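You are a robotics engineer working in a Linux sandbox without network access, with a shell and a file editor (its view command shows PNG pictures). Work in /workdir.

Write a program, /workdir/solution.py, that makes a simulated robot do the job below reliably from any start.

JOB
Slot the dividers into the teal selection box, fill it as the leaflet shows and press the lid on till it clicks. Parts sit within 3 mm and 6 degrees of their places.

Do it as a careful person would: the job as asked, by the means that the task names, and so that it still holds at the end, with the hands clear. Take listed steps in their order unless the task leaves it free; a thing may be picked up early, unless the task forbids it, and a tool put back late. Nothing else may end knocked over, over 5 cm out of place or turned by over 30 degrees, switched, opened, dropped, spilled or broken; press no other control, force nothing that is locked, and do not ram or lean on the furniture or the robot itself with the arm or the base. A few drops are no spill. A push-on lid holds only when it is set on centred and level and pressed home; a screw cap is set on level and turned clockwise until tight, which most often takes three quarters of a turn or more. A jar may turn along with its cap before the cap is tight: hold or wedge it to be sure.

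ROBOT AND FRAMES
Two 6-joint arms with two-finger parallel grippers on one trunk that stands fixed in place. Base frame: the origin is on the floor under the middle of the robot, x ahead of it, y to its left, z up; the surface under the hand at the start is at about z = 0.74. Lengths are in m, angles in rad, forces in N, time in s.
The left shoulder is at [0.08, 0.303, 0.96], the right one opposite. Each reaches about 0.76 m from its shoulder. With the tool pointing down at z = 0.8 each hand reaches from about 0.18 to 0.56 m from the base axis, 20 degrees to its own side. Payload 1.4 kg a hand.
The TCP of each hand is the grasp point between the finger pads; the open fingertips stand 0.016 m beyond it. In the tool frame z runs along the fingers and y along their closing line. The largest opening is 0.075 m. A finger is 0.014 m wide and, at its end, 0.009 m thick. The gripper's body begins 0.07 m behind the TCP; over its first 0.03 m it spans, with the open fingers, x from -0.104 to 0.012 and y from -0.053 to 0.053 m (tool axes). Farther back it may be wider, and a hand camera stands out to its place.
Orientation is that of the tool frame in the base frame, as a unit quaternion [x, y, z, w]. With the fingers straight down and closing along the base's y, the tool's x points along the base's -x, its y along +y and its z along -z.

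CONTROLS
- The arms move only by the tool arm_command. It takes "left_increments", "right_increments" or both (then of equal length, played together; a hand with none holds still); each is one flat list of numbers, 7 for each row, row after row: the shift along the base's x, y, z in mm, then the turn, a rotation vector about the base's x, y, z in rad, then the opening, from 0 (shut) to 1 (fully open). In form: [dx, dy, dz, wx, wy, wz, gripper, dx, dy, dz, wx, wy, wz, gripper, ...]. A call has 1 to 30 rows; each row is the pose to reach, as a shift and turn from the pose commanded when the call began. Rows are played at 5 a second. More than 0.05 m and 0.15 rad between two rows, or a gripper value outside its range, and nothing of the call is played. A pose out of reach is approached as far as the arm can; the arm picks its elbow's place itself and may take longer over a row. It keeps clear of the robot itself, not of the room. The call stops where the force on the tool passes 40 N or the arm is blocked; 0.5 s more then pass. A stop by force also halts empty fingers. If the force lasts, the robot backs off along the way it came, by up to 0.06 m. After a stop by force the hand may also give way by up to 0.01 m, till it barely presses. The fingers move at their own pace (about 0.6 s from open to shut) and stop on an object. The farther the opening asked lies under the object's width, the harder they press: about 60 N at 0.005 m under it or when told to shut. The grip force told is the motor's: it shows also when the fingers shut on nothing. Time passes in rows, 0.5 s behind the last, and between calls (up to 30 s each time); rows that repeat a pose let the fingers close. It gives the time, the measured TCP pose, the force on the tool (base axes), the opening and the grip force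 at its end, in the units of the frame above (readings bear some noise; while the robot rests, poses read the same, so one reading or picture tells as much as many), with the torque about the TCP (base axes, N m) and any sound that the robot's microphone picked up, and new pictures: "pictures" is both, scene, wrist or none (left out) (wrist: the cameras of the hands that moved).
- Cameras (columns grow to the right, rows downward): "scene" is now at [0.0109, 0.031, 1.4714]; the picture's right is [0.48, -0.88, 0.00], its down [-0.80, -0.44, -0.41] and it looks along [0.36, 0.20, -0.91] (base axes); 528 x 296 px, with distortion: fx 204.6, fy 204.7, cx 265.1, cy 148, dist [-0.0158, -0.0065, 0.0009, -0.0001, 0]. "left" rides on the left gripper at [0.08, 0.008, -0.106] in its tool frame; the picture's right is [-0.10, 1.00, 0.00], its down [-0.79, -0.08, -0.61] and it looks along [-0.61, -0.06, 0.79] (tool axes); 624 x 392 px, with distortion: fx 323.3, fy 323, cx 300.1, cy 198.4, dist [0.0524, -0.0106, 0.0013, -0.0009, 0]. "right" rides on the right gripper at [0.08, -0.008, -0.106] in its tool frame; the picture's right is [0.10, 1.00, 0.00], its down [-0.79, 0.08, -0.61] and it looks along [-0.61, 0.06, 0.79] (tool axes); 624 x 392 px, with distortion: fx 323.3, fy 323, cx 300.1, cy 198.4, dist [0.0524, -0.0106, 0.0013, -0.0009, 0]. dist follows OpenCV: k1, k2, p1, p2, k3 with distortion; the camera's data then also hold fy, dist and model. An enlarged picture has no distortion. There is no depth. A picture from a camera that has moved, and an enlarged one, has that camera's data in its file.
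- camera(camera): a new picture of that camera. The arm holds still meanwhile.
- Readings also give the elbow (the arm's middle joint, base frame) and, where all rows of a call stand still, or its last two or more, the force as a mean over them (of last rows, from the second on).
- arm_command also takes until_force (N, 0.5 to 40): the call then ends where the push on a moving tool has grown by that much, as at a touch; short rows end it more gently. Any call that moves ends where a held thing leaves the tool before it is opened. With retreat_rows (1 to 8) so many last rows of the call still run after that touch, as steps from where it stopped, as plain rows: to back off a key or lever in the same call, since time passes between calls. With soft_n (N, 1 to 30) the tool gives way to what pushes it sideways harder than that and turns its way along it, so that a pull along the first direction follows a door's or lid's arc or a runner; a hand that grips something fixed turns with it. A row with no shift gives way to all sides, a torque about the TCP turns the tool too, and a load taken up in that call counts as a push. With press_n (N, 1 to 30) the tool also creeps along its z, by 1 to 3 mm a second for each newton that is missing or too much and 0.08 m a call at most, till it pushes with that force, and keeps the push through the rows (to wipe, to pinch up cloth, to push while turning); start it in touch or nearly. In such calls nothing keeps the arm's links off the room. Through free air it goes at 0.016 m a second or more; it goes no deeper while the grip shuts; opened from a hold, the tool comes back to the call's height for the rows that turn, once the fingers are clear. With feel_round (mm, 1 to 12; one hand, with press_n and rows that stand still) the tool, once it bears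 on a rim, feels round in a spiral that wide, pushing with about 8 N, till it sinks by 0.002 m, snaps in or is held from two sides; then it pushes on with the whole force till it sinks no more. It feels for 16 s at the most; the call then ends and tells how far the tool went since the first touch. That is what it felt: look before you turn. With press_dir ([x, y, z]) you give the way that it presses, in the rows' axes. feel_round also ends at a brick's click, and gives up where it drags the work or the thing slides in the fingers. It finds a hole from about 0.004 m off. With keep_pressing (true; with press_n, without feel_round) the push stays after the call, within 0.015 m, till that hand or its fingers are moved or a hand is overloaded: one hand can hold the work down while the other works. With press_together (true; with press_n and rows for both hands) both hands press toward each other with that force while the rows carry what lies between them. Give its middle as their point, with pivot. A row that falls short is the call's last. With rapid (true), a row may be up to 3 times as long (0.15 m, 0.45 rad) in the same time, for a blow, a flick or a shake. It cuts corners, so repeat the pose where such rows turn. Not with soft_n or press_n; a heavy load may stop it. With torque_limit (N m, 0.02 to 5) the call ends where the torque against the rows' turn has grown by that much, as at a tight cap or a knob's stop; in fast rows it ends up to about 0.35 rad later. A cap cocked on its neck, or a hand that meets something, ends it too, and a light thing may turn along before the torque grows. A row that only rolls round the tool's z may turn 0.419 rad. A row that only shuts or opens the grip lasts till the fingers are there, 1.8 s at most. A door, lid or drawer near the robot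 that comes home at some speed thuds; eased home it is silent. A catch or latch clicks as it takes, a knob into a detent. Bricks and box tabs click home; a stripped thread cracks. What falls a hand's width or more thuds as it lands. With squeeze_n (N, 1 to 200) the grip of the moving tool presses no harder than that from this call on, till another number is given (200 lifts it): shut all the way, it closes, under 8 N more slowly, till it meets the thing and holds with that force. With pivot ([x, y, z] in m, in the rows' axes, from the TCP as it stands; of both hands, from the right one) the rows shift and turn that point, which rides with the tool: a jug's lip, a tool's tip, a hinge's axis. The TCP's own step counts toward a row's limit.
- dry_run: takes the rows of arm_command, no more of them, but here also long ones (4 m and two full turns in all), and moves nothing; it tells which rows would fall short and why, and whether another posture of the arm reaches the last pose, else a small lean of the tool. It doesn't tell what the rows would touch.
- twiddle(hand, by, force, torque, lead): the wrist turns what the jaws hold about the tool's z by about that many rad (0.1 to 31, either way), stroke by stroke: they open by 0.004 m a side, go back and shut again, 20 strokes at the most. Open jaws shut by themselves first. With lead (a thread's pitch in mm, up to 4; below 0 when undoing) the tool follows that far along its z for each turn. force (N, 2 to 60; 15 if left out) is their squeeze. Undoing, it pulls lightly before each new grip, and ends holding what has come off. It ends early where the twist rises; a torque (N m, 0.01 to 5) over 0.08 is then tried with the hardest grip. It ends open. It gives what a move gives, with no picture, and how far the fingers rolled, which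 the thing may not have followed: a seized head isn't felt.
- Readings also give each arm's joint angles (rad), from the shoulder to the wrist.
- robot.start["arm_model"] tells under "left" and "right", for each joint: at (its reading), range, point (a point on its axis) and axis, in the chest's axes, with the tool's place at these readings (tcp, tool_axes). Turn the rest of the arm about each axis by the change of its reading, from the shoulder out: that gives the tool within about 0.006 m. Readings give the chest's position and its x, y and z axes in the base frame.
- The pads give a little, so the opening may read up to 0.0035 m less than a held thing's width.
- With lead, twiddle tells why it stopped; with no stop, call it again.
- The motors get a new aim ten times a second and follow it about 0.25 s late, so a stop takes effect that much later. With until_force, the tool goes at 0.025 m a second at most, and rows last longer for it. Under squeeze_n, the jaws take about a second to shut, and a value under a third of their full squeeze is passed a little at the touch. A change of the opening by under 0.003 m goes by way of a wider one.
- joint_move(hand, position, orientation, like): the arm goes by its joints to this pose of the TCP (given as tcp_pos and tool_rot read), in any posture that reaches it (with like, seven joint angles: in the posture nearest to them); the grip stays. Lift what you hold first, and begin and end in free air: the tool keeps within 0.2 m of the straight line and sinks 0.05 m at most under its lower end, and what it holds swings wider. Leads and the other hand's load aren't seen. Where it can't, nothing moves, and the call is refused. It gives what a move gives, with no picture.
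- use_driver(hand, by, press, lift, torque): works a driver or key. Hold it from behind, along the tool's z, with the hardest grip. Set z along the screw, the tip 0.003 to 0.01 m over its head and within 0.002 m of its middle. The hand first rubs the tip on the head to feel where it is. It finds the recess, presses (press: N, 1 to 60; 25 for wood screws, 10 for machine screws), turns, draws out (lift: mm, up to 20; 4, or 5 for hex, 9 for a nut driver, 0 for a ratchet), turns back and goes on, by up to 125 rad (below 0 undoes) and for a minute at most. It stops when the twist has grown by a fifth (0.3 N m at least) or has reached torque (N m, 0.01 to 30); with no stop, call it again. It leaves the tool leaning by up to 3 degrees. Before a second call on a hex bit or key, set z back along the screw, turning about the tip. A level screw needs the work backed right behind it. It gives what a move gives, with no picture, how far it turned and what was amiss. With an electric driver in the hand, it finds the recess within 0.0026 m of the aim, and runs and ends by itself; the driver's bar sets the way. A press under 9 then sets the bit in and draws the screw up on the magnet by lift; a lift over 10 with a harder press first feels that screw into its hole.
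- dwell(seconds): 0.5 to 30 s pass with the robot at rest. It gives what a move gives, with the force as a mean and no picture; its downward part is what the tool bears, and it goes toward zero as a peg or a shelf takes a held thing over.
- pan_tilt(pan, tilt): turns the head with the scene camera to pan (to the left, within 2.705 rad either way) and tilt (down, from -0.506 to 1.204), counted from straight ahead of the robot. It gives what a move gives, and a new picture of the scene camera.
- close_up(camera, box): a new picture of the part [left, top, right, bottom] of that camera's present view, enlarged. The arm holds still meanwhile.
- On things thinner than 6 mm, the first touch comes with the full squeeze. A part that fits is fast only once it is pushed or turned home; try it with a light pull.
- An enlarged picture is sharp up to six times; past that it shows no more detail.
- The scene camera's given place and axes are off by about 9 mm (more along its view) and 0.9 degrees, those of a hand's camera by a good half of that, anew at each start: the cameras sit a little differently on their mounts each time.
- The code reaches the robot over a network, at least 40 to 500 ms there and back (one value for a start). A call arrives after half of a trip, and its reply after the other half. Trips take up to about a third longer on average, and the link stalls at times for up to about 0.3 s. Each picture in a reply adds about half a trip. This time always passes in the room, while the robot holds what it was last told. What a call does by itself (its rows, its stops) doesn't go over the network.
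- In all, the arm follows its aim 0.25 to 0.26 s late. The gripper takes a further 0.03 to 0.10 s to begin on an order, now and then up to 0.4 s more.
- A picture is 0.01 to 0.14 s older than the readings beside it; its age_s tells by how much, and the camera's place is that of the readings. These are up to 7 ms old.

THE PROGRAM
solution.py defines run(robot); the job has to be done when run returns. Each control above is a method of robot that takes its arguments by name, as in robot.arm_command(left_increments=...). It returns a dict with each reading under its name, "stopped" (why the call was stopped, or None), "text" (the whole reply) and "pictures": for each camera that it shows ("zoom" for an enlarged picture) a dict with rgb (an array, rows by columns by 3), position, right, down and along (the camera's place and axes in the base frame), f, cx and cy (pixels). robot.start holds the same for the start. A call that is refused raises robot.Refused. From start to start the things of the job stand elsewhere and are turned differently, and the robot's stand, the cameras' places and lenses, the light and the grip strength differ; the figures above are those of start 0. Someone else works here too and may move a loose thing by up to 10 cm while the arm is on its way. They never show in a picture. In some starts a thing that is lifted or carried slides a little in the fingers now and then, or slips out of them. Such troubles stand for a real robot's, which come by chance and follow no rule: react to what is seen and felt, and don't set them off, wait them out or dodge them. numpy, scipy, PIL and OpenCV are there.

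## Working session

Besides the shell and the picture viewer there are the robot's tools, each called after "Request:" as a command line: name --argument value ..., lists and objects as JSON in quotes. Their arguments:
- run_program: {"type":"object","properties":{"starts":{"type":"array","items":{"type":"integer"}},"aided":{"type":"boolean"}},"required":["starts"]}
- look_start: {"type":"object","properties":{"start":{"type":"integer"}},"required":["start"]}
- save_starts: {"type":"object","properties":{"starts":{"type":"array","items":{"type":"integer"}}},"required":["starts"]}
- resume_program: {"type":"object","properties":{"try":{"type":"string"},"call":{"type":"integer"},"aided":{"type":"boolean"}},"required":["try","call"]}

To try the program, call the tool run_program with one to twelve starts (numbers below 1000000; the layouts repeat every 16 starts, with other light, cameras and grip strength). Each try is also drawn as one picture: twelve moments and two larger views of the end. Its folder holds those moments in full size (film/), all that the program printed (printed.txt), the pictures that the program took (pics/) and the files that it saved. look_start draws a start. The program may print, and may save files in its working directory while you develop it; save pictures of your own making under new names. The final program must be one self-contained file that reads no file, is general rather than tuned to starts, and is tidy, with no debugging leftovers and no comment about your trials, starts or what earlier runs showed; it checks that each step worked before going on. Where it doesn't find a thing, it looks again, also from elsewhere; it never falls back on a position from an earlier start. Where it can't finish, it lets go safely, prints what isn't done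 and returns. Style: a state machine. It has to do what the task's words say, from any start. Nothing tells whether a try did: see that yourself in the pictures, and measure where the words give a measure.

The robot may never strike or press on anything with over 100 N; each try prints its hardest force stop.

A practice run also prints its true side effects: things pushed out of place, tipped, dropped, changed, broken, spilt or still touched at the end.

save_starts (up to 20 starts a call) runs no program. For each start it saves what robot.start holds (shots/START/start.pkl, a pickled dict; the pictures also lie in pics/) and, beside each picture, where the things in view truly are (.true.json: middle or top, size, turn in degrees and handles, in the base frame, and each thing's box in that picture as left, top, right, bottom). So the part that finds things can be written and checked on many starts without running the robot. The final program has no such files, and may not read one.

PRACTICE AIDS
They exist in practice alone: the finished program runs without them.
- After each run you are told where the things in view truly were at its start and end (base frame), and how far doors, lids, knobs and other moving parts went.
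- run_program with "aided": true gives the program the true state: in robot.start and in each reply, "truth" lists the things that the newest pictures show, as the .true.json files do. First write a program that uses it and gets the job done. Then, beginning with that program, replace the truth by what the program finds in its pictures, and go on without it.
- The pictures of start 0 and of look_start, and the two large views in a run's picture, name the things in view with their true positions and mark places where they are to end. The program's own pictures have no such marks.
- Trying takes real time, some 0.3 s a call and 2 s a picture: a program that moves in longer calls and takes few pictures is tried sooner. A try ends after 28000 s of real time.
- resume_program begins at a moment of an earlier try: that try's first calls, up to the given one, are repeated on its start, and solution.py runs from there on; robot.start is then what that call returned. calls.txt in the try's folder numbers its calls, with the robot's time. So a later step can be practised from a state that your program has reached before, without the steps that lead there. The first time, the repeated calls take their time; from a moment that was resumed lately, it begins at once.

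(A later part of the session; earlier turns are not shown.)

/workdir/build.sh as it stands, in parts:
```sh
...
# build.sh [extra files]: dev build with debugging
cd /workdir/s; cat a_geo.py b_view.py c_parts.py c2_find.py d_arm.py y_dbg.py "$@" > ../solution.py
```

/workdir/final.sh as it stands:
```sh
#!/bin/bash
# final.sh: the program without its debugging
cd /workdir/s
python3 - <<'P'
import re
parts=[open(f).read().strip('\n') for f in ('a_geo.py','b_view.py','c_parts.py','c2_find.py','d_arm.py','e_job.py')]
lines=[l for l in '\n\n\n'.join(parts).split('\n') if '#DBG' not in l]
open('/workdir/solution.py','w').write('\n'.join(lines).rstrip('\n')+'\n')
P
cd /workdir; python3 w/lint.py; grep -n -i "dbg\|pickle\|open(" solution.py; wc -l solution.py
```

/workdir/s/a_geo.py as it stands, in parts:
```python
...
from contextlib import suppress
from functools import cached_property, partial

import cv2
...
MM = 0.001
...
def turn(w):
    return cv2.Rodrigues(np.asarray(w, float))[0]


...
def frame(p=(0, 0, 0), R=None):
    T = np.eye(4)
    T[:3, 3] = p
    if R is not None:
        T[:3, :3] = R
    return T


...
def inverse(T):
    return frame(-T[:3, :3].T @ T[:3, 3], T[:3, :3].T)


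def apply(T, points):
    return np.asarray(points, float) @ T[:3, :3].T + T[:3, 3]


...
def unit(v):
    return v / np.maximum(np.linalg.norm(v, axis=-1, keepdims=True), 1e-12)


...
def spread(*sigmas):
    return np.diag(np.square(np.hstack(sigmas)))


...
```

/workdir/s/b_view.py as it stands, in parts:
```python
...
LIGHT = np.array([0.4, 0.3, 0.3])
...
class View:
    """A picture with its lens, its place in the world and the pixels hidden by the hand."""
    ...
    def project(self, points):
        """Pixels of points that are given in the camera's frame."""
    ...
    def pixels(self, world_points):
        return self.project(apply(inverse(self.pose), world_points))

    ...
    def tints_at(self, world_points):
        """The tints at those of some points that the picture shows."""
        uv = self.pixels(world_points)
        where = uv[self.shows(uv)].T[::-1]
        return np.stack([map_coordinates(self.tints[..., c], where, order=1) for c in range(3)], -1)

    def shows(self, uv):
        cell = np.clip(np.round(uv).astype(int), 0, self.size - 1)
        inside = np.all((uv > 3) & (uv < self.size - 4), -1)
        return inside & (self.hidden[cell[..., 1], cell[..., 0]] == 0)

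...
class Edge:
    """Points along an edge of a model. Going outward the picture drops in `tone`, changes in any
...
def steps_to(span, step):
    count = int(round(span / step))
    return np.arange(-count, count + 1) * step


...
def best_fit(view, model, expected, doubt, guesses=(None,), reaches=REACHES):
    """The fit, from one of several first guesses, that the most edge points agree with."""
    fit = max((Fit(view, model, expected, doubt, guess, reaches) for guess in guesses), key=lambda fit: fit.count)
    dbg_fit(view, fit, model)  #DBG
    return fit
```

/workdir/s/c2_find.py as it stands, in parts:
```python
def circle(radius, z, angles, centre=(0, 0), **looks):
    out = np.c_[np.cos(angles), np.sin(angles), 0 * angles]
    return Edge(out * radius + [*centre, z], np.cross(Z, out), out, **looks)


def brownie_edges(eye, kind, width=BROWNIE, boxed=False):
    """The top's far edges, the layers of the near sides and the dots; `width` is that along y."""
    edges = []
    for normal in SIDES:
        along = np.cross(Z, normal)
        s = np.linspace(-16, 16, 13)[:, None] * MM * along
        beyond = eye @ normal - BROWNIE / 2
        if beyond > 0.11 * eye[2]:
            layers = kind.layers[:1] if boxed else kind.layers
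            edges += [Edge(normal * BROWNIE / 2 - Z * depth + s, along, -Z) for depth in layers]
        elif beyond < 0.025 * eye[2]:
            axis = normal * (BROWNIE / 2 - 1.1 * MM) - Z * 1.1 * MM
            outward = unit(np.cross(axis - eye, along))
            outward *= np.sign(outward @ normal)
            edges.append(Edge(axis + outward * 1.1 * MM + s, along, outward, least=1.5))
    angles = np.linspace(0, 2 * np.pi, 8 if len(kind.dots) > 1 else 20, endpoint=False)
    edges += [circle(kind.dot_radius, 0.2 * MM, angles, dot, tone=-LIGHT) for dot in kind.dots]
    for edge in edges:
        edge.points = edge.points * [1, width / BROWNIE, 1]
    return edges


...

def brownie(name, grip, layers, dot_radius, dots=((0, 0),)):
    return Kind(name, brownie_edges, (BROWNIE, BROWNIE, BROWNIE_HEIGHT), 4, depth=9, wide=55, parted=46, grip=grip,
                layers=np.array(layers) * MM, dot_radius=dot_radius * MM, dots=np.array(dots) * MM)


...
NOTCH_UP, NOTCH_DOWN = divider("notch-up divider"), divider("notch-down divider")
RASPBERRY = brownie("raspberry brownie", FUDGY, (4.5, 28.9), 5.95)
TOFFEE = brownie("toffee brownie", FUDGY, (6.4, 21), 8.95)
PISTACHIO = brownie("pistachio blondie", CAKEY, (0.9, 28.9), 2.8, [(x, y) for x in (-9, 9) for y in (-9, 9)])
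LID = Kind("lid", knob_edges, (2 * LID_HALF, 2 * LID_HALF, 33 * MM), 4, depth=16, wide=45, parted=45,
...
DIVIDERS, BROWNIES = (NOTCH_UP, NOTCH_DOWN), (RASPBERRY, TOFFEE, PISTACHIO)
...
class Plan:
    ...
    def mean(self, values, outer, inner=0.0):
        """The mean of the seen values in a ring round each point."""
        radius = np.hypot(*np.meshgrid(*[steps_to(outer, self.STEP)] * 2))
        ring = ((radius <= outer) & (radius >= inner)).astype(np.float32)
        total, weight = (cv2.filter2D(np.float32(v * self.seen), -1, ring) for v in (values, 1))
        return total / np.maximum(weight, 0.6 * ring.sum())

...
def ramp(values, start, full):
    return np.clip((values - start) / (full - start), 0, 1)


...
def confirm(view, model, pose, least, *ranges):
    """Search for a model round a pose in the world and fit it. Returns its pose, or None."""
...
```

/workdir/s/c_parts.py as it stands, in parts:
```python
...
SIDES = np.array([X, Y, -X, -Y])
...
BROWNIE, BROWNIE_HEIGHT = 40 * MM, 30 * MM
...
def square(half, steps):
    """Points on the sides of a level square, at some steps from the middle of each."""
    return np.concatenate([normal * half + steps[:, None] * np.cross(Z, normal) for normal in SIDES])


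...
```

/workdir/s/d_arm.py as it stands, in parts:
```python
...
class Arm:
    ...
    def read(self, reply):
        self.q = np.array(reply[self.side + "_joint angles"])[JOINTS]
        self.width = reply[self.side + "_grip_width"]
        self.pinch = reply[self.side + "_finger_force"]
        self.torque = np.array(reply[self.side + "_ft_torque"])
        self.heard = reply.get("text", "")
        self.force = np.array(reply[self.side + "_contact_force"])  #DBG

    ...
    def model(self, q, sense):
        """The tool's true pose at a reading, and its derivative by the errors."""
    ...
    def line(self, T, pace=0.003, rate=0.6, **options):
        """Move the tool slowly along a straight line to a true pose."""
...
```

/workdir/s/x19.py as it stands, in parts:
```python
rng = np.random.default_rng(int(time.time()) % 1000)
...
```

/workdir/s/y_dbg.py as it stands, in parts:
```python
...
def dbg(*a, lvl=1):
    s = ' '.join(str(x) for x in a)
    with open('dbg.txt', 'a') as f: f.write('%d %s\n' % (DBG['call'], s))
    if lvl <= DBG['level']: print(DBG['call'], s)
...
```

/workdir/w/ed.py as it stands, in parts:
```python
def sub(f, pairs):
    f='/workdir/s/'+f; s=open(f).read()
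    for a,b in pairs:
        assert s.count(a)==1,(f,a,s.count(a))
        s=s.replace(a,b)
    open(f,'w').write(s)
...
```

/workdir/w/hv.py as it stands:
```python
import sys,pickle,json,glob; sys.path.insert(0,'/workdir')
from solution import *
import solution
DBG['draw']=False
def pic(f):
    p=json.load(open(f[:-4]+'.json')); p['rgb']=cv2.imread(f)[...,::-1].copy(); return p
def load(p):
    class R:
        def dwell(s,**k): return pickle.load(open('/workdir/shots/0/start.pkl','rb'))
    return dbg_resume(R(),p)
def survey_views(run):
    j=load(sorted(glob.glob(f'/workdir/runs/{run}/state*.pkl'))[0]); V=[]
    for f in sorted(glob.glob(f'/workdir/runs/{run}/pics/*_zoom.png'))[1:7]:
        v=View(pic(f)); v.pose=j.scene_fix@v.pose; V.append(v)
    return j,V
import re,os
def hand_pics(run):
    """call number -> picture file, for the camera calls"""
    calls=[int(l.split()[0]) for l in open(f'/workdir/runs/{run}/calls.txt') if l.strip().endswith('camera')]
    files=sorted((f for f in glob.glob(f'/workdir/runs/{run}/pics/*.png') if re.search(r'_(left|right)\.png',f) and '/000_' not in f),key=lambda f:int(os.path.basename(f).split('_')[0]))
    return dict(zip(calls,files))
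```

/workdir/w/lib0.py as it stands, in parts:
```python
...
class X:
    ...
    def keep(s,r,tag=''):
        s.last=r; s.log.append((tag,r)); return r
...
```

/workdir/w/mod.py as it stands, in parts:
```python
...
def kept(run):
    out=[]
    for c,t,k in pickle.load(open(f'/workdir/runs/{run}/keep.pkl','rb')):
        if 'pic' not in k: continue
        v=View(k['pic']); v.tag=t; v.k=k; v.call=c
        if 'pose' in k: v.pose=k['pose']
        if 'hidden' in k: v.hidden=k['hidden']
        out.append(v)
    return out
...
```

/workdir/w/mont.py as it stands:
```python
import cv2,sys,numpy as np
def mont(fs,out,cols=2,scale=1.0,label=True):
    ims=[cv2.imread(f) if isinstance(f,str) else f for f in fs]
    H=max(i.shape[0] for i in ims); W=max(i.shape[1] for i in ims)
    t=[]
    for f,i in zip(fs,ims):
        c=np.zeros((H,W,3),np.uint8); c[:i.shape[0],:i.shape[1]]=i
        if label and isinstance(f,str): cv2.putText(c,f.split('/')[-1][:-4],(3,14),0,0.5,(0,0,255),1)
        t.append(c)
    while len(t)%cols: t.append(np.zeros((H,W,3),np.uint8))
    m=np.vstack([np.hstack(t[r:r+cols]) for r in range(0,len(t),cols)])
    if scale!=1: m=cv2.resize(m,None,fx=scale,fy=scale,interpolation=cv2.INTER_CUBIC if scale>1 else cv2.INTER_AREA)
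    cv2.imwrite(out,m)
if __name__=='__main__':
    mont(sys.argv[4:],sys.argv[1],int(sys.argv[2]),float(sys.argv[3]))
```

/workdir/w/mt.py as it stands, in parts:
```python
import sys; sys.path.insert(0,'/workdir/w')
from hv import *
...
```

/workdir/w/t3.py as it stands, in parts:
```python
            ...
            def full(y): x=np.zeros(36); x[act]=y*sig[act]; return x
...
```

Request:
run_program --starts '[200,201,202,203,224,241]' --aided true

```text
start 200: the program ran to its end; ended at 892 s after 501 calls; force stops 0; side effects: none; picture: runs/057_start200/film.png
truly, at the start (base frame, m): cream divider middle [0.209, -0.256, 0.759], turned -89.0 degrees; cream divider middle [0.242, -0.255, 0.759], turned -89.0 degrees; cream divider middle [0.275, -0.255, 0.759], turned -89.0 degrees; cream divider middle [0.308, -0.254, 0.759], turned -89.0 degrees; raspberry brownie middle [0.325, 0.152, 0.759], turned -92.0 degrees; toffee brownie middle [0.349, 0.277, 0.759], turned 94.0 degrees; toffee brownie middle [0.413, 0.287, 0.759], turned -94.0 degrees; toffee brownie middle [0.504, 0.29, 0.759], turned 147.0 degrees; toffee brownie middle [0.483, 0.21, 0.759], turned -92.0 degrees; pistachio blondie middle [0.308, 0.219, 0.759], turned 3.0 degrees; pistachio blondie middle [0.407, 0.216, 0.759], turned -94.0 degrees; pistachio blondie middle [0.409, 0.131, 0.759], turned 13.0 degrees; pistachio blondie middle [0.477, 0.139, 0.759], turned -92.0 degrees; clear lid middle [0.461, -0.258, 0.756], turned -86.0 degrees; teal selection box middle [0.29, -0.015, 0.765], turned -90.0 degrees; divider rack middle [0.258, -0.255, 0.748], turned -89.0 degrees
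truly, at the end (base frame, m): cream divider middle [0.263, -0.016, 0.761], turned -90.0 degrees; cream divider middle [0.315, -0.017, 0.761], turned -90.0 degrees; cream divider middle [0.289, 0.01, 0.761], turned 0.0 degrees; cream divider middle [0.289, -0.043, 0.761], turned 0.0 degrees; raspberry brownie middle [0.32, 0.088, 0.76], turned -1.0 degrees; toffee brownie middle [0.377, 0.103, 0.755], turned 93.0 degrees; toffee brownie middle [0.236, -0.018, 0.765], turned 0.0 degrees; toffee brownie middle [0.324, 0.018, 0.792], turned -154.0 degrees; toffee brownie middle [0.289, -0.068, 0.765], turned -90.0 degrees; pistachio blondie middle [0.251, 0.02, 0.794], turned 10.0 degrees; pistachio blondie middle [0.424, 0.003, 0.755], turned 77.0 degrees; pistachio blondie middle [0.413, 0.154, 0.759], turned 18.0 degrees; pistachio blondie middle [0.228, 0.043, 0.806], turned -37.0 degrees; clear lid middle [0.461, -0.258, 0.756], turned -86.0 degrees; orange tip cover middle [0.309, 0.51, 0.761], turned -90.0 degrees; green tip cover middle [0.372, 0.51, 0.761], turned -90.0 degrees
The box is filled and its lid is on.

start 201: the program ran to its end; ended at 361 s after 217 calls; force stops 0; side effects: none; picture: runs/057_start201/film.png
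truly, at the start (base frame, m): 
truly, at the end (base frame, m): cream divider middle [0.415, -0.016, 0.761], turned -90.0 degrees; cream divider middle [0.362, -0.016, 0.761], turned -90.0 degrees; cream divider middle [0.389, 0.011, 0.761], turned 180.0 degrees; cream divider middle [0.389, -0.042, 0.761], turned 180.0 degrees; raspberry brownie middle [0.378, 0.01, 0.787], turned 33.0 degrees; toffee brownie middle [0.404, 0.386, 0.759], turned -121.0 degrees; toffee brownie middle [0.472, 0.351, 0.759], turned -116.0 degrees; toffee brownie middle [0.525, 0.319, 0.759], turned -133.0 degrees; toffee brownie middle [0.507, 0.253, 0.759], turned -114.0 degrees; pistachio blondie middle [0.372, 0.322, 0.759], turned -121.0 degrees; pistachio blondie middle [0.439, 0.288, 0.759], turned -116.0 degrees; pistachio blondie middle [0.415, 0.215, 0.759], turned 149.0 degrees; pistachio blondie middle [0.475, 0.19, 0.759], turned -114.0 degrees; clear lid middle [0.545, -0.271, 0.756], turned -107.0 degrees; pink tip cover middle [0.346, 0.51, 0.761], turned -90.0 degrees; orange tip cover middle [0.409, 0.51, 0.761], turned -90.0 degrees
CRASH ValueError('min() iterable argument is empty') (1963, 'carry')

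start 202: the program ran to its end; ended at 709 s after 443 calls; force stops 0; side effects: none; picture: runs/057_start202/film.png
truly, at the start (base frame, m): cream divider middle [0.29, -0.237, 0.759], turned -94.0 degrees; cream divider middle [0.323, -0.239, 0.759], turned -94.0 degrees; cream divider middle [0.356, -0.241, 0.759], turned -94.0 degrees; cream divider middle [0.389, -0.244, 0.759], turned -94.0 degrees; raspberry brownie middle [0.391, 0.245, 0.759], turned -73.0 degrees; toffee brownie middle [0.322, 0.392, 0.759], turned -74.0 degrees; toffee brownie middle [0.394, 0.418, 0.759], turned -69.0 degrees; toffee brownie middle [0.483, 0.446, 0.759], turned 51.0 degrees; toffee brownie middle [0.497, 0.372, 0.759], turned -58.0 degrees; pistachio blondie middle [0.346, 0.325, 0.759], turned -74.0 degrees; pistachio blondie middle [0.418, 0.351, 0.759], turned -69.0 degrees; pistachio blondie middle [0.442, 0.284, 0.759], turned -72.0 degrees; pistachio blondie middle [0.513, 0.309, 0.759], turned -67.0 degrees; clear lid middle [0.515, -0.195, 0.756], turned -89.0 degrees; teal selection box middle [0.39, 0.035, 0.765], turned -90.0 degrees; pink tip cover middle [0.346, 0.56, 0.761], turned -90.0 degrees
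truly, at the end (base frame, m): cream divider middle [0.365, 0.036, 0.761], turned -90.0 degrees; cream divider middle [0.418, 0.036, 0.761], turned -90.0 degrees; cream divider middle [0.391, 0.009, 0.761], turned 180.0 degrees; cream divider middle [0.391, 0.062, 0.761], turned 180.0 degrees; raspberry brownie middle [0.392, 0.09, 0.774], turned -1.0 degrees; toffee brownie middle [0.337, 0.035, 0.764], turned 0.0 degrees; toffee brownie middle [0.391, -0.016, 0.765], turned -90.0 degrees; toffee brownie middle [0.418, 0.173, 0.76], turned -157.0 degrees; toffee brownie middle [0.497, 0.155, 0.755], turned -131.0 degrees; pistachio blondie middle [0.341, 0.175, 0.76], turned 126.0 degrees; pistachio blondie middle [0.366, 0.15, 0.764], turned 51.0 degrees; pistachio blondie middle [0.465, 0.21, 0.76], turned -82.0 degrees; pistachio blondie middle [0.442, 0.091, 0.774], turned 90.0 degrees; clear lid middle [0.515, -0.195, 0.756], turned -89.0 degrees; pink tip cover middle [0.346, 0.56, 0.761], turned -90.0 degrees; orange tip cover middle [0.409, 0.56, 0.761], turned -90.0 degrees
The box is filled and its lid is on.

start 203: the program ran to its end; ended at 729 s after 427 calls; force stops 0; side effects: none; picture: runs/057_start203/film.png
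truly, at the start (base frame, m): cream divider middle [0.293, -0.303, 0.759], turned -77.0 degrees; cream divider middle [0.325, -0.296, 0.759], turned -77.0 degrees; cream divider middle [0.358, -0.288, 0.759], turned -77.0 degrees; cream divider middle [0.39, -0.281, 0.759], turned -77.0 degrees; raspberry brownie middle [0.39, 0.164, 0.759], turned -85.0 degrees; toffee brownie middle [0.386, 0.306, 0.759], turned -92.0 degrees; toffee brownie middle [0.449, 0.298, 0.759], turned -20.0 degrees; toffee brownie middle [0.537, 0.324, 0.759], turned -151.0 degrees; toffee brownie middle [0.522, 0.237, 0.759], turned 169.0 degrees; pistachio blondie middle [0.388, 0.235, 0.759], turned -92.0 degrees; pistachio blondie middle [0.464, 0.237, 0.759], turned -87.0 degrees; pistachio blondie middle [0.475, 0.159, 0.759], turned -92.0 degrees; pistachio blondie middle [0.542, 0.169, 0.759], turned -85.0 degrees; clear lid middle [0.518, -0.321, 0.756], turned -89.0 degrees; pink tip cover middle [0.346, 0.46, 0.761], turned -90.0 degrees; white screw ring middle [0.346, 0.52, 0.753], turned -90.0 degrees
truly, at the end (base frame, m): cream divider middle [0.365, -0.064, 0.761], turned -90.0 degrees; cream divider middle [0.418, -0.065, 0.761], turned -90.0 degrees; cream divider middle [0.391, -0.091, 0.761], turned 0.0 degrees; cream divider middle [0.391, -0.038, 0.761], turned 0.0 degrees; raspberry brownie middle [0.391, -0.067, 0.765], turned -5.0 degrees; toffee brownie middle [0.391, -0.118, 0.765], turned -90.0 degrees; toffee brownie middle [0.339, -0.065, 0.765], turned 0.0 degrees; toffee brownie middle [0.452, -0.014, 0.77], turned 139.0 degrees; toffee brownie middle [0.479, 0.061, 0.755], turned -80.0 degrees; pistachio blondie middle [0.369, 0.172, 0.764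], turned -77.0 degrees; pistachio blondie middle [0.517, 0.011, 0.76], turned -83.0 degrees; pistachio blondie middle [0.404, 0.058, 0.758], turned -110.0 degrees; pistachio blondie middle [0.335, -0.015, 0.77], turned 84.0 degrees; clear lid middle [0.518, -0.321, 0.756], turned -89.0 degrees; pink tip cover middle [0.346, 0.46, 0.761], turned -90.0 degrees; orange tip cover middle [0.409, 0.46, 0.761], turned -90.0 degrees
The box is filled and its lid is on.

start 224: the program ran to its end; ended at 363 s after 213 calls; force stops 0; side effects: none; picture: runs/057_start224/film.png
truly, at the start (base frame, m): 
truly, at the end (base frame, m): cream divider middle [0.263, 0.084, 0.761], turned -90.0 degrees; cream divider middle [0.317, 0.084, 0.761], turned -90.0 degrees; cream divider middle [0.29, 0.11, 0.761], turned 0.0 degrees; cream divider middle [0.29, 0.057, 0.761], turned -180.0 degrees; raspberry brownie middle [0.31, 0.13, 0.787], turned 40.0 degrees; toffee brownie middle [0.324, 0.431, 0.759], turned -112.0 degrees; toffee brownie middle [0.397, 0.408, 0.759], turned -107.0 degrees; toffee brownie middle [0.469, 0.385, 0.759], turned -110.0 degrees; toffee brownie middle [0.448, 0.317, 0.759], turned -105.0 degrees; pistachio blondie middle [0.297, 0.353, 0.759], turned -85.0 degrees; pistachio blondie middle [0.375, 0.34, 0.759], turned -107.0 degrees; pistachio blondie middle [0.354, 0.272, 0.759], turned -112.0 degrees; pistachio blondie middle [0.426, 0.25, 0.759], turned -105.0 degrees; clear lid middle [0.435, -0.188, 0.756], turned -6.0 degrees; orange tip cover middle [0.309, 0.61, 0.761], turned -90.0 degrees; pink tip cover middle [0.246, 0.61, 0.761], turned -90.0 degrees
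CRASH ValueError('min() iterable argument is empty') (1963, 'carry')

start 241: the program ran to its end; ended at 803 s after 497 calls; force stops 0; side effects: none; picture: runs/057_start241/film.png
truly, at the start (base frame, m): cream divider middle [0.285, -0.28, 0.759], turned -89.0 degrees; cream divider middle [0.318, -0.279, 0.759], turned -89.0 degrees; cream divider middle [0.351, -0.279, 0.759], turned -89.0 degrees; cream divider middle [0.384, -0.278, 0.759], turned -89.0 degrees; raspberry brownie middle [0.369, 0.183, 0.759], turned -102.0 degrees; toffee brownie middle [0.407, 0.32, 0.759], turned -109.0 degrees; toffee brownie middle [0.474, 0.29, 0.759], turned -138.0 degrees; toffee brownie middle [0.553, 0.28, 0.759], turned -107.0 degrees; toffee brownie middle [0.535, 0.212, 0.759], turned -102.0 degrees; pistachio blondie middle [0.388, 0.252, 0.759], turned -109.0 degrees; pistachio blondie middle [0.461, 0.232, 0.759], turned -104.0 degrees; pistachio blondie middle [0.443, 0.163, 0.759], turned -107.0 degrees; pistachio blondie middle [0.516, 0.143, 0.759], turned -102.0 degrees; clear lid middle [0.52, -0.245, 0.756], turned -165.0 degrees; brownie tray middle [0.461, 0.232, 0.745], turned -105.0 degrees; teal selection box middle [0.39, -0.015, 0.765], turned -90.0 degrees
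truly, at the end (base frame, m): cream divider middle [0.363, -0.015, 0.761], turned -90.0 degrees; cream divider middle [0.416, -0.014, 0.761], turned -90.0 degrees; cream divider middle [0.39, -0.041, 0.761], turned 0.0 degrees; cream divider middle [0.389, 0.012, 0.761], turned 0.0 degrees; raspberry brownie middle [0.391, 0.111, 0.762], turned 50.0 degrees; toffee brownie middle [0.337, -0.015, 0.765], turned -90.0 degrees; toffee brownie middle [0.39, -0.066, 0.765], turned -180.0 degrees; toffee brownie middle [0.387, 0.034, 0.775], turned -86.0 degrees; toffee brownie middle [0.443, 0.037, 0.765], turned -91.0 degrees; pistachio blondie middle [0.39, 0.084, 0.791], turned -121.0 degrees; pistachio blondie middle [0.431, 0.033, 0.804], turned -49.0 degrees; pistachio blondie middle [0.45, 0.104, 0.768], turned 74.0 degrees; pistachio blondie middle [0.519, 0.11, 0.764], turned -7.0 degrees; clear lid middle [0.52, -0.245, 0.756], turned -165.0 degrees; pink tip cover middle [0.346, 0.51, 0.761], turned -90.0 degrees; orange tip cover middle [0.409, 0.51, 0.761], turned -90.0 degrees
Not done: 2 x pistachio blondie, 1 x lid
```

```bash
cd /workdir; cat > w/fal.py <<'E'
import sys; sys.path.insert(0,'/workdir/w')
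from hv import *
def cases(pat='057'):
    out=[]
    for d in sorted(glob.glob(f'/workdir/runs/{pat}_*')):
        for call,tag,k in pickle.load(open(d+'/keep.pkl','rb')):
            if tag!='fallen': continue
            V=[]
            for p,pose,hid in k['views']:
                v=View(p); v.pose=pose; v.hidden=hid.copy(); V.append(v)
            k['V']=V; k['id']='%s@%d'%(d.split('start')[1],call); out.append(k)
    return out
def crop(v,p,half=0.05,size=200,im=None):
    uv=v.pixels(np.array(p)); r=v.focal[0]*half/np.linalg.norm(v.pose[:3,3]-p)
    M=np.array([[size/2/r,0,size/2-uv[0]*size/2/r],[0,size/2/r,size/2-uv[1]*size/2/r]])
    return cv2.warpAffine(np.uint8(v.rgb[...,::-1]),M,(size,size),flags=cv2.INTER_CUBIC),M
if __name__=='__main__':
    from mont import mont
    ims=[]
    for i,k in enumerate(cases()):
        t=k['new'][0] if k['new'] else None
        print(i,k['id'],k['kind'][:4],t and (t['centre'],t['yaw'],t['tilt']),len(k['new']))
        p=np.array(t['centre']) if t else np.r_[k['at'][:2],0.76]
        for j in (0,1):
            im=crop(k['V'][j],p,0.055,170)[0]; cv2.putText(im,str(i),(3,14),0,0.5,(0,0,255),1); ims.append(im)
    mont(ims,'/tmp/m.png',10)
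E
python3 w/fal.py
```

```text
0 200@211 rasp ([0.331, 0.088, 0.772], -7.0, 23) 1
1 200@254 toff ([0.378, 0.094, 0.769], 85.0, 65) 2
2 200@376 toff ([0.237, -0.016, 0.765], 0.0, 0) 2
3 200@402 pist ([0.429, 0.076, 0.755], -96.0, 0) 1
4 200@426 pist ([0.263, 0.013, 0.793], -2.0, 22) 1
5 200@448 pist ([0.424, 0.003, 0.755], 77.0, 180) 1
6 200@499 pist ([0.255, 0.017, 0.794], 6.0, 30) 3
7 202@214 rasp ([0.394, 0.091, 0.774], -3.0, 39) 1
8 202@276 toff ([0.353, 0.385, 0.758], -76.0, 0) 3
9 202@350 toff ([0.336, 0.034, 0.764], 0.0, 0) 2
10 202@371 pist ([0.465, 0.21, 0.76], -82.0, 90) 1
11 202@396 pist ([0.343, 0.17, 0.76], -163.0, 90) 1
12 202@418 pist ([0.44, 0.084, 0.775], 88.0, 41) 1
13 202@441 pist ([0.366, 0.15, 0.764], 51.0, 94) 2
14 203@196 rasp ([0.391, -0.067, 0.78], 31.0, 41) 1
15 203@260 toff ([0.391, -0.118, 0.765], -90.0, 0) 2
16 203@327 toff ([0.339, -0.064, 0.765], 0.0, 0) 2
17 203@355 pist ([0.369, 0.172, 0.764], -77.0, 90) 2
18 203@380 pist ([0.401, 0.01, 0.805], 90.0, 68) 1
19 203@401 pist ([0.46, 0.022, 0.8], -144.0, 32) 2
20 203@425 pist ([0.517, 0.011, 0.76], -83.0, 90) 2
21 241@196 rasp ([0.394, 0.113, 0.762], 48.0, 16) 1
22 241@286 toff ([0.39, -0.067, 0.765], -180.0, 0) 3
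23 241@354 toff ([0.337, -0.015, 0.765], -90.0, 0) 2
24 241@375 pist ([0.519, 0.11, 0.764], -6.0, 14) 1
25 241@396 pist ([0.451, 0.104, 0.768], 75.0, 93) 1
```

View /tmp/m.png

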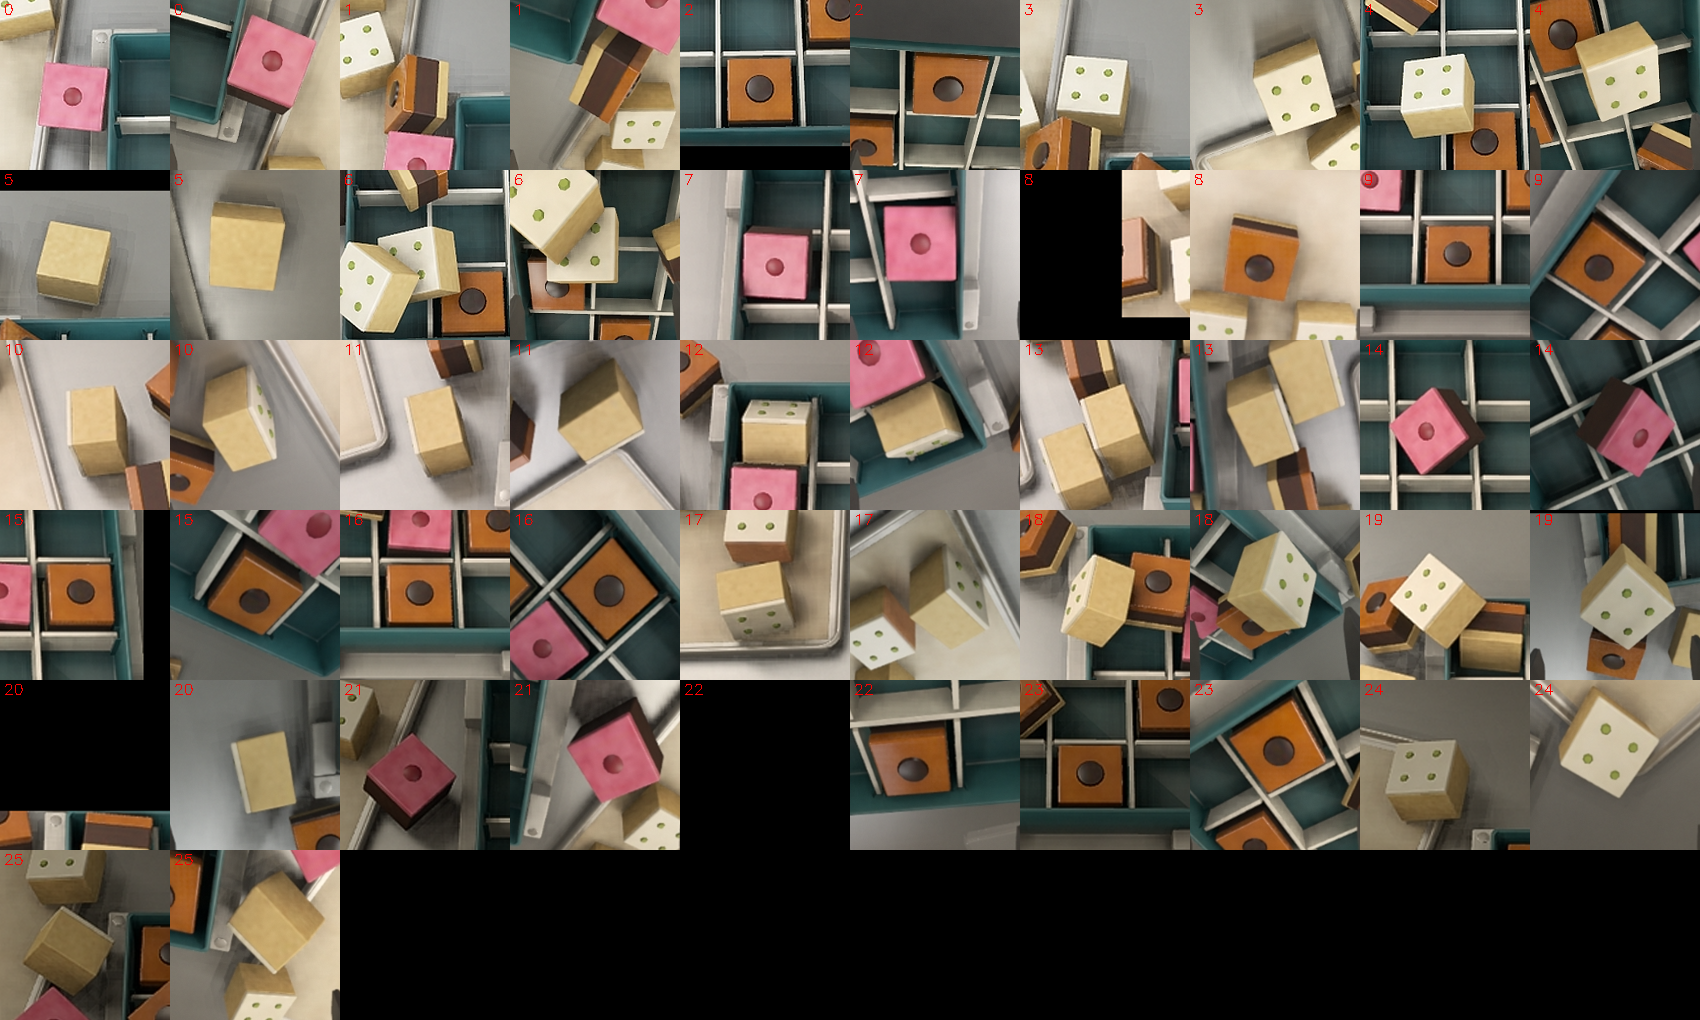

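```bash
cd /workdir && cat > w/hues.py <<'E'
import sys; sys.path.insert(0,'/workdir/w')
from hv import *
from multiprocessing import Pool
L={'rasp':[(0,4.5),(4.5,30)],'toff':[(0,6.4),(6.4,21),(21,30)],'pist':[(0,.9),(.9,30)]}
def one(run):
    out=[]
    sts=sorted(glob.glob(f'/workdir/runs/{run}/state*.pkl'))
    j=load(sts[0]); V=[]
    for f in sorted(glob.glob(f'/workdir/runs/{run}/pics/*_zoom.png'))[1:9]:
        v=View(pic(f)); v.pose=j.scene_fix@v.pose; V.append(('head',v))
    hp=hand_pics(run); log=open(f'/workdir/runs/{run}/dbg.txt').read().split('\n')
    c=[int(l.split()[0]) for l in log if "found [('" in l and ('rasp' in l or 'toff' in l)]
    for cc in c[1:3]:
        if cc in hp:
            v=View(pic(hp[cc])); v.hidden[250:]=1; V.append(('hand',v))
    for cam,v in V:
        for part in j.loose:
            if part.kind not in BROWNIES: continue
            if not v.shows(v.pixels(apply(part.pose,part.kind.corners))).all(): continue
            near=steps_to(18*MM,1.5*MM) if cam=='hand' else steps_to(3*MM,1.5*MM)
            pose=confirm(v,part.kind.model(),part.pose,0.75,(0,near),(1,near))
            if pose is None: continue
            k=part.kind.name[:4]; eye=apply(inverse(pose),v.pose[:3,3])
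            out.append((run,cam,k,'top',np.median(v.tints_at(apply(pose,square(15*MM,steps_to(14*MM,2*MM)))),0)))
            out.append((run,cam,k,'bg',np.median(v.tints_at(apply(pose,square(32*MM,steps_to(30*MM,2*MM))-Z*0.03)),0)))
            for n in SIDES:
                if unit(eye-n*0.02)@n>0.35:
                    for i,(a,b) in enumerate(L[k][1:]):
                        out.append((run,cam,k,'l%d'%i,np.median(v.tints_at(apply(pose,n*0.02-Z*(a+b)/2*MM+steps_to(14*MM,2*MM)[:,None]*np.cross(Z,n))),0)))
    return out
if __name__=='__main__':
    runs=[os.path.basename(d) for d in sorted(glob.glob('/workdir/runs/05[56]_*')+glob.glob('/workdir/runs/049_*'))]
    R=sum(Pool(8).map(one,runs),[]); pickle.dump(R,open('/tmp/hues.pkl','wb'))
    im=np.full((700,1400,3),255,np.uint8)
    col={('rasp','top'):(200,100,255),('rasp','l0'):(0,0,0),('toff','top'):(0,120,255),('toff','l0'):(60,60,120),('toff','l1'):(0,170,170),('pist','top'):(200,200,0),('pist','l0'):(0,200,0)}
    for run,cam,k,w,t in R:
        cv2.circle(im,(int(150+t[0]*500+(700 if cam=='hand' else 0)),int(550-t[1]*500)),2,col.get((k,w),(255,0,0)),-1)
    for o in (0,700): cv2.line(im,(150+o,0),(150+o,700),(0,0,0)); 
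    cv2.line(im,(0,550),(1400,550),(0,0,0))
    cv2.imwrite('/tmp/m.png',im)
    np.set_printoptions(precision=2)
    for cam in ('head','hand'):
        for key in list(col)+[('pist','bg')]:
            a=np.array([t for r,c,k,w,t in R if c==cam and (k,w)==key]); a=a[~np.isnan(a).any(1)]
            print(cam,key,len(a),*np.percentile(a,[3,50,97],axis=0).T)
E
nproc; python3 w/hues.py 2>&1 | grep -v Warn | tail -17; rm -f dbg.txt
```

```text
2
head ('rasp', 'top') 64 [0.2  0.31 0.48] [-0.16 -0.1  -0.06] [5.1  5.27 5.44]
head ('rasp', 'l0') 61 [0.12 0.26 0.32] [0.06 0.12 0.16] [3.5  3.99 4.29]
head ('toff', 'top') 239 [0.12 0.2  0.31] [0.05 0.14 0.25] [4.86 5.18 5.39]
head ('toff', 'l0') 266 [0.12 0.23 0.29] [0.09 0.14 0.2 ] [3.56 4.06 4.38]
head ('toff', 'l1') 266 [0.14 0.17 0.21] [0.28 0.37 0.43] [4.2  4.71 5.02]
head ('pist', 'top') 247 [-0.03  0.01  0.03] [-0.05  0.03  0.07] [5.14 5.48 5.57]
head ('pist', 'l0') 256 [0.13 0.17 0.24] [0.32 0.37 0.43] [4.36 4.87 5.14]
head ('pist', 'bg') 247 [0.03 0.06 0.08] [0.05 0.11 0.15] [4.89 5.23 5.41]
hand ('rasp', 'top') 25 [0.37 0.5  0.57] [-0.22 -0.2  -0.14] [4.95 5.15 5.29]
hand ('rasp', 'l0') 7 [0.19 0.2  0.23] [0.1  0.11 0.13] [3.88 4.06 4.17]
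hand ('toff', 'top') 43 [0.12 0.43 0.47] [0.06 0.65 0.92] [4.56 4.76 5.26]
hand ('toff', 'l0') 39 [0.14 0.22 0.25] [0.08 0.11 0.15] [3.89 4.09 4.29]
hand ('toff', 'l1') 39 [0.14 0.16 0.18] [0.3  0.35 0.38] [4.47 4.69 4.95]
hand ('pist', 'top') 88 [-0.04  0.    0.02] [-0.03  0.02  0.05] [5.32 5.47 5.58]
hand ('pist', 'l0') 77 [0.13 0.16 0.23] [0.32 0.37 0.41] [4.61 4.86 5.09]
hand ('pist', 'bg') 88 [0.02 0.05 0.07] [0.05 0.09 0.14] [5.01 5.24 5.43]
```

View /tmp/m.png

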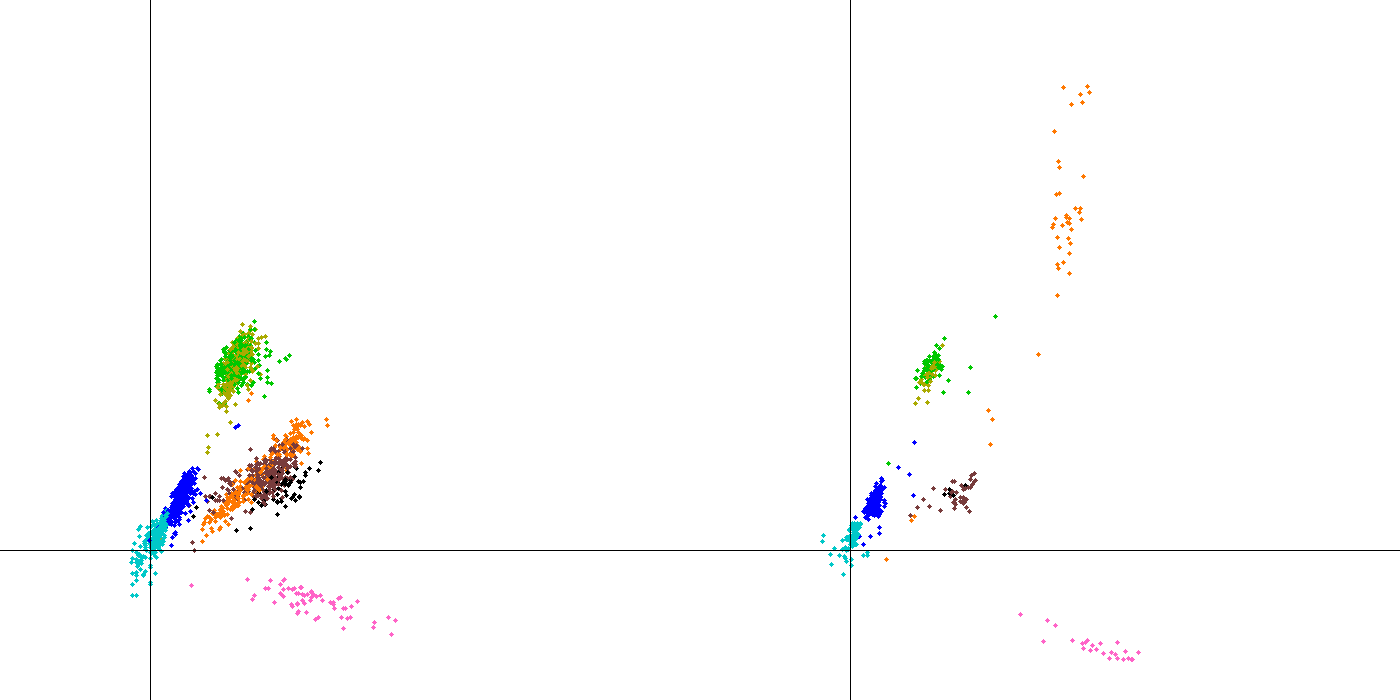

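```bash
cd /workdir && cat > s/c3_tumbled.py <<'E'
# ---------------------------------------------------------------- finding a brownie that has fallen

FACES = np.r_[SIDES, [Z, -Z]]
HALVES, CORE = np.array([BROWNIE, BROWNIE, BROWNIE_HEIGHT]) / 2, -Z * BROWNIE_HEIGHT / 2
ANY_WAY = [turn(Z * heading) @ turn(Y * tilt) @ turn(Z * (spin - heading))
           for tilt in np.linspace(0, np.pi, 11)
           for heading in np.linspace(0, 2 * np.pi, max(1, round(20 * np.sin(tilt))), endpoint=False)
           for spin in np.arange(5) * np.pi / 10]


def tumbled_edges(eye, kind):
    """A brownie from any side: its outline and corners, its layers and its dots."""
    facing = [unit(eye - CORE - normal * HALVES) @ normal for normal in FACES]
    edges, steps = [], np.linspace(-0.8, 0.8, 11)[:, None]
    for (a, seen_a), (b, seen_b) in combinations(zip(FACES, facing), 2):
        along = np.cross(a, b)
        if along.any() and max(seen_a, seen_b) > 0 and not 0 < min(seen_a, seen_b) < 0.2:
            axis = CORE + (a + b) * (HALVES - 1.1 * MM)
            outward = unit(np.cross(axis - eye, along))
            outward *= np.sign(outward @ (a + b))
            bulge = unit(a + b) if min(seen_a, seen_b) > 0 else outward
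            edges.append(Edge(axis + bulge * 1.1 * MM + steps * along * HALVES, along, outward, least=1.5))
    for normal, seen in zip(SIDES, facing):
        along = np.cross(Z, normal)
        edges += [Edge((normal + steps * along) * HALVES - Z * depth, along, -Z)
                  for depth in kind.layers if seen > 0.3 and 2 * MM < depth < 25 * MM]
    return edges + dot_edges(kind) * int(facing[4] > 0.3)


def food_colours(view):
    """How well each pixel suits each of the foods that brownies are made of, from 0 to 1."""
    red, yellow, light = np.moveaxis(view.tints, 2, 0)
    brown = ramp(red, 0.07, 0.13) * ramp(yellow, -0.03, 0.04) * ramp(yellow - red, 0.1, 0.02)
    return {"cake": ramp(yellow, 0.19, 0.28) * ramp(red, 0.33, 0.26) * ramp(red, 0.04, 0.1),
            "chocolate": brown * ramp(light, 4.75, 4.45),
            "caramel": np.maximum(brown * ramp(light, 4.45, 4.75), ramp(red, 0.26, 0.33) * ramp(yellow, 0.2, 0.3)),
            "pink": ramp(red, 0.1, 0.22) * ramp(yellow - 0.15 * red, 0.04, -0.06),
            "white": ramp(np.hypot(red, yellow - 0.03), 0.11, 0.06) * ramp(light - np.median(light), 0, 0.4) * 0.7,
            "nut": ramp(yellow - 3 * red, 0.12, 0.3) * ramp(yellow, 0.1, 0.25) * 3}


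@cache
def skin(kind):
    """Points all over a brownie, their normals, and the numbers of their foods in `kind.foods`."""
    grid = np.stack(np.meshgrid(*[np.arange(-half, half + MM / 2, 1.25 * MM) for half in HALVES]), -1).reshape(-1, 3)
    faces = [grid[grid @ normal > HALVES @ np.abs(normal) - MM / 2] + CORE for normal in FACES]
    points, normals = np.concatenate(faces), np.repeat(FACES, [len(face) for face in faces], 0)
    foods = np.searchsorted(kind.layers, -points[:, 2]) + 1
    dotted = np.linalg.norm(points[:, None, :2] - kind.dots, axis=2).min(1) < kind.dot_radius
    return points, normals, np.where(dotted & (normals[:, 2] > 0), 0, foods)


def painted(view, kind, T):
    """The pixels of a brownie's visible skin at the pose T in the camera's frame, their foods and their areas."""
    points, normals, foods = skin(kind)
    points = apply(T, points)
    areas = -np.sum(normals @ T[:3, :3].T * unit(points), 1) / np.sum(points ** 2, 1)
    return view.project(points[areas > 0]), foods[areas > 0], areas[areas > 0]


def find_tumbled(view, kind, point, reach, depths=(0,)):
    """Poses of brownies that lie any way up, within `reach` of the line of sight to a point; the best first."""
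    middle = apply(inverse(view.pose), point)
    step = 2.5 * MM * view.focal[0] / middle[2]
    colours = food_colours(view)
    suits = np.stack([(colours[food] - 0.35) * (view.hidden == 0) for food in kind.foods], -1).astype(np.float32)
    half, pad = 18, int(reach / (2.5 * MM))
    origin = view.project(middle)
    zoom = np.c_[np.eye(2) * step, origin - step * (half + pad)]
    small = cv2.warpAffine(cv2.GaussianBlur(suits, (0, 0), step / 2), zoom, (2 * (half + pad) + 1,) * 2,
                           flags=cv2.INTER_LINEAR | cv2.WARP_INVERSE_MAP)
    bins = [np.arange(-half - 0.5, half + 1)] * 2 + [np.arange(len(kind.foods) + 1)]
    guesses = []
    for T in (frame(middle + unit(middle) * depth, R) @ frame(-CORE) for R in ANY_WAY for depth in depths):
        uv, foods, areas = painted(view, kind, T)
        template = np.histogramdd(np.c_[(uv - origin)[:, ::-1] / step, foods], bins, weights=areas)[0]
        _, score, _, at = cv2.minMaxLoc(cv2.matchTemplate(small, np.float32(template), cv2.TM_CCORR))
        shift = np.r_[(np.array(at) - pad) * 2.5 * MM, 0]
        guesses.append((score, frame(R=turn(np.cross(unit(middle), unit(middle + shift)))) @ T))
    found = []
    for _, guess in sorted(guesses, key=lambda guess: -guess[0])[:12]:
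        model = partial(tumbled_edges, kind=kind)
        scale = 2.5 * MM * view.focal[0] / middle[2]
        fit = best_fit(view, model, guess, spread([8 * MM] * 3, [0.15] * 3), reaches=(1.5 * scale + 1, scale + 1, 3, 2, 2))
        uv, foods, areas = painted(view, kind, fit.T)
        votes = map_coordinates(suits, [uv[:, 1], uv[:, 0], foods], order=0) @ areas
        found.append((votes * fit.share, votes / areas.sum(), fit.share, view.pose @ fit.T, _))
    return sorted(found, key=lambda f: -f[0])
E
python3 - <<'E'
import sys; sys.path.insert(0,'/workdir/w')
from ed import *
sub('a_geo.py',[("from functools import cached_property, partial\n","from functools import cache, cached_property, partial\nfrom itertools import combinations\n")])
sub('c2_find.py',[("""def brownie_edges(eye""","""def dot_edges(kind):
    angles = np.linspace(0, 2 * np.pi, 8 if len(kind.dots) > 1 else 20, endpoint=False)
    return [circle(kind.dot_radius, 0.2 * MM, angles, dot, tone=-LIGHT) for dot in kind.dots]


def brownie_edges(eye"""),
("""    angles = np.linspace(0, 2 * np.pi, 8 if len(kind.dots) > 1 else 20, endpoint=False)
    edges += [circle(kind.dot_radius, 0.2 * MM, angles, dot, tone=-LIGHT) for dot in kind.dots]
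    for edge""","""    edges += dot_edges(kind)
    for edge"""),
("def brownie(name, grip, layers, dot_radius, dots=((0, 0),)):\n",'def brownie(name, grip, foods, layers, dot_radius, dots=((0, 0),)):\n    """`foods` are those of the dots and then of the layers from the top down; `layers` are the depths between them."""\n'),
("layers=np.array(layers) * MM, dot_radius","foods=foods.split(), layers=np.array(layers) * MM, dot_radius"),
('FUDGY, (4.5, 28.9)','FUDGY, "pink pink chocolate chocolate", (4.5, 28.9)'),
('FUDGY, (6.4, 21)','FUDGY, "chocolate caramel chocolate cake", (6.4, 21)'),
('CAKEY, (0.9, 28.9), 2.8, [','CAKEY, "nut white cake cake", (0.9, 28.9), 2.8,\n                    ['),
])
E
sed -i 's/c2_find.py d_arm.py/c2_find.py c3_tumbled.py d_arm.py/' build.sh; sed -i "s/'c2_find.py','d_arm.py'/'c2_find.py','c3_tumbled.py','d_arm.py'/" final.sh; ./build.sh e_job.py
cat > w/fal2.py <<'E'
import sys; sys.path.insert(0,'/workdir/w')
from fal import *
from mont import mont
import time
K={k.name:k for k in BROWNIES}
def targets():
    out=[];seen=[]
    for k in cases():
        for t in k['truth']:
            c=np.array(t['centre'])
            if t['tilt']<8 or t['name'] not in K: continue
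            for j,v in enumerate(k['V']):
                if not v.shows(v.pixels(c+np.array([[x,y,0] for x in(-.022,.022) for y in(-.022,.022)]))).all(): continue
                if j and np.linalg.norm(v.pose[:3,3]-c)>0.26: continue
                key=(k['id'][:3],tuple(np.round(c*100)),t['tilt']//10,j)
                if key in seen: continue
                seen.append(key); out.append((k,t,j,v))
    return out
def draw(v,c,kind,pose,text,ok):
    im,M=crop(v,c,0.05,150)
    if pose is not None:
        for e in tumbled_edges(apply(inverse(pose),v.pose[:3,3]),kind):
            for p in v.pixels(apply(pose,e.points)): cv2.circle(im,tuple(np.round(M@[*p,1]).astype(int).tolist()),1,(0,255,0) if ok else (0,0,255),-1)
    cv2.putText(im,text,(2,12),0,0.42,(255,0,0),1); return im
def one(i):
    k,t,j,v=TG[i]; c=np.array(t['centre']); kind=K[t['name']]; rng=np.random.default_rng(i); t0=time.time()
    if j==0:
        ray=c-v.pose[:3,3]; p=c+ray*(0.77-c[2])/ray[2]+np.r_[rng.normal(0,0.005,2),0]
        F=find_tumbled(v,kind,p,0.02)
    else:
        F=find_tumbled(v,kind,c+rng.normal(0,0.004,3)+Z*rng.normal(0,0.008),0.02,(-0.015,0,0.015))
    f=F[0]; pose=f[3]; err=apply(pose,CORE)-c; tilt=np.degrees(np.arccos(pose[2,2]))
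    ok=abs(tilt-t['tilt'])<10 and np.linalg.norm(np.cross(err,unit(c-v.pose[:3,3])))<0.006
    return draw(v,c,kind,pose,'%d %.2f %.2f'%(i,f[1],f[2]),ok),(i,j,t['name'][:4],t['tilt'],round(tilt),np.round(err*1000).tolist(),round(f[1],2),round(f[2],2),ok,round(time.time()-t0,1))
if __name__=='__main__':
    from multiprocessing import Pool
    TG=targets(); print(len(TG))
    R=Pool(2).map(one,range(len(TG)))
    for j in (0,1):
        r=[x for x in R if (x[1][1]>0)==j]
        print('hand' if j else 'head',sum(x[1][8] for x in r),len(r),'t',np.mean([x[1][9] for x in r]), 'err',np.median([np.abs(x[1][5]) for x in r if x[1][8]],0))
        mont([x[0] for x in r],'/tmp/f%d.png'%j,11)
E
OMP_NUM_THREADS=1 timeout 560 python3 w/fal2.py; rm -f dbg.txt
```

```text
84
head 0 32 t 1.528125 err nan
hand 3 52 t 3.742307692307693 err [5. 5. 1.]
numpy/_core/fromnumeric.py:3860: RuntimeWarning: Mean of empty slice.
  return _methods._mean(a, axis=axis, dtype=dtype,
numpy/_core/_methods.py:144: RuntimeWarning: invalid value encountered in scalar divide
  ret = ret.dtype.type(ret / rcount)
```

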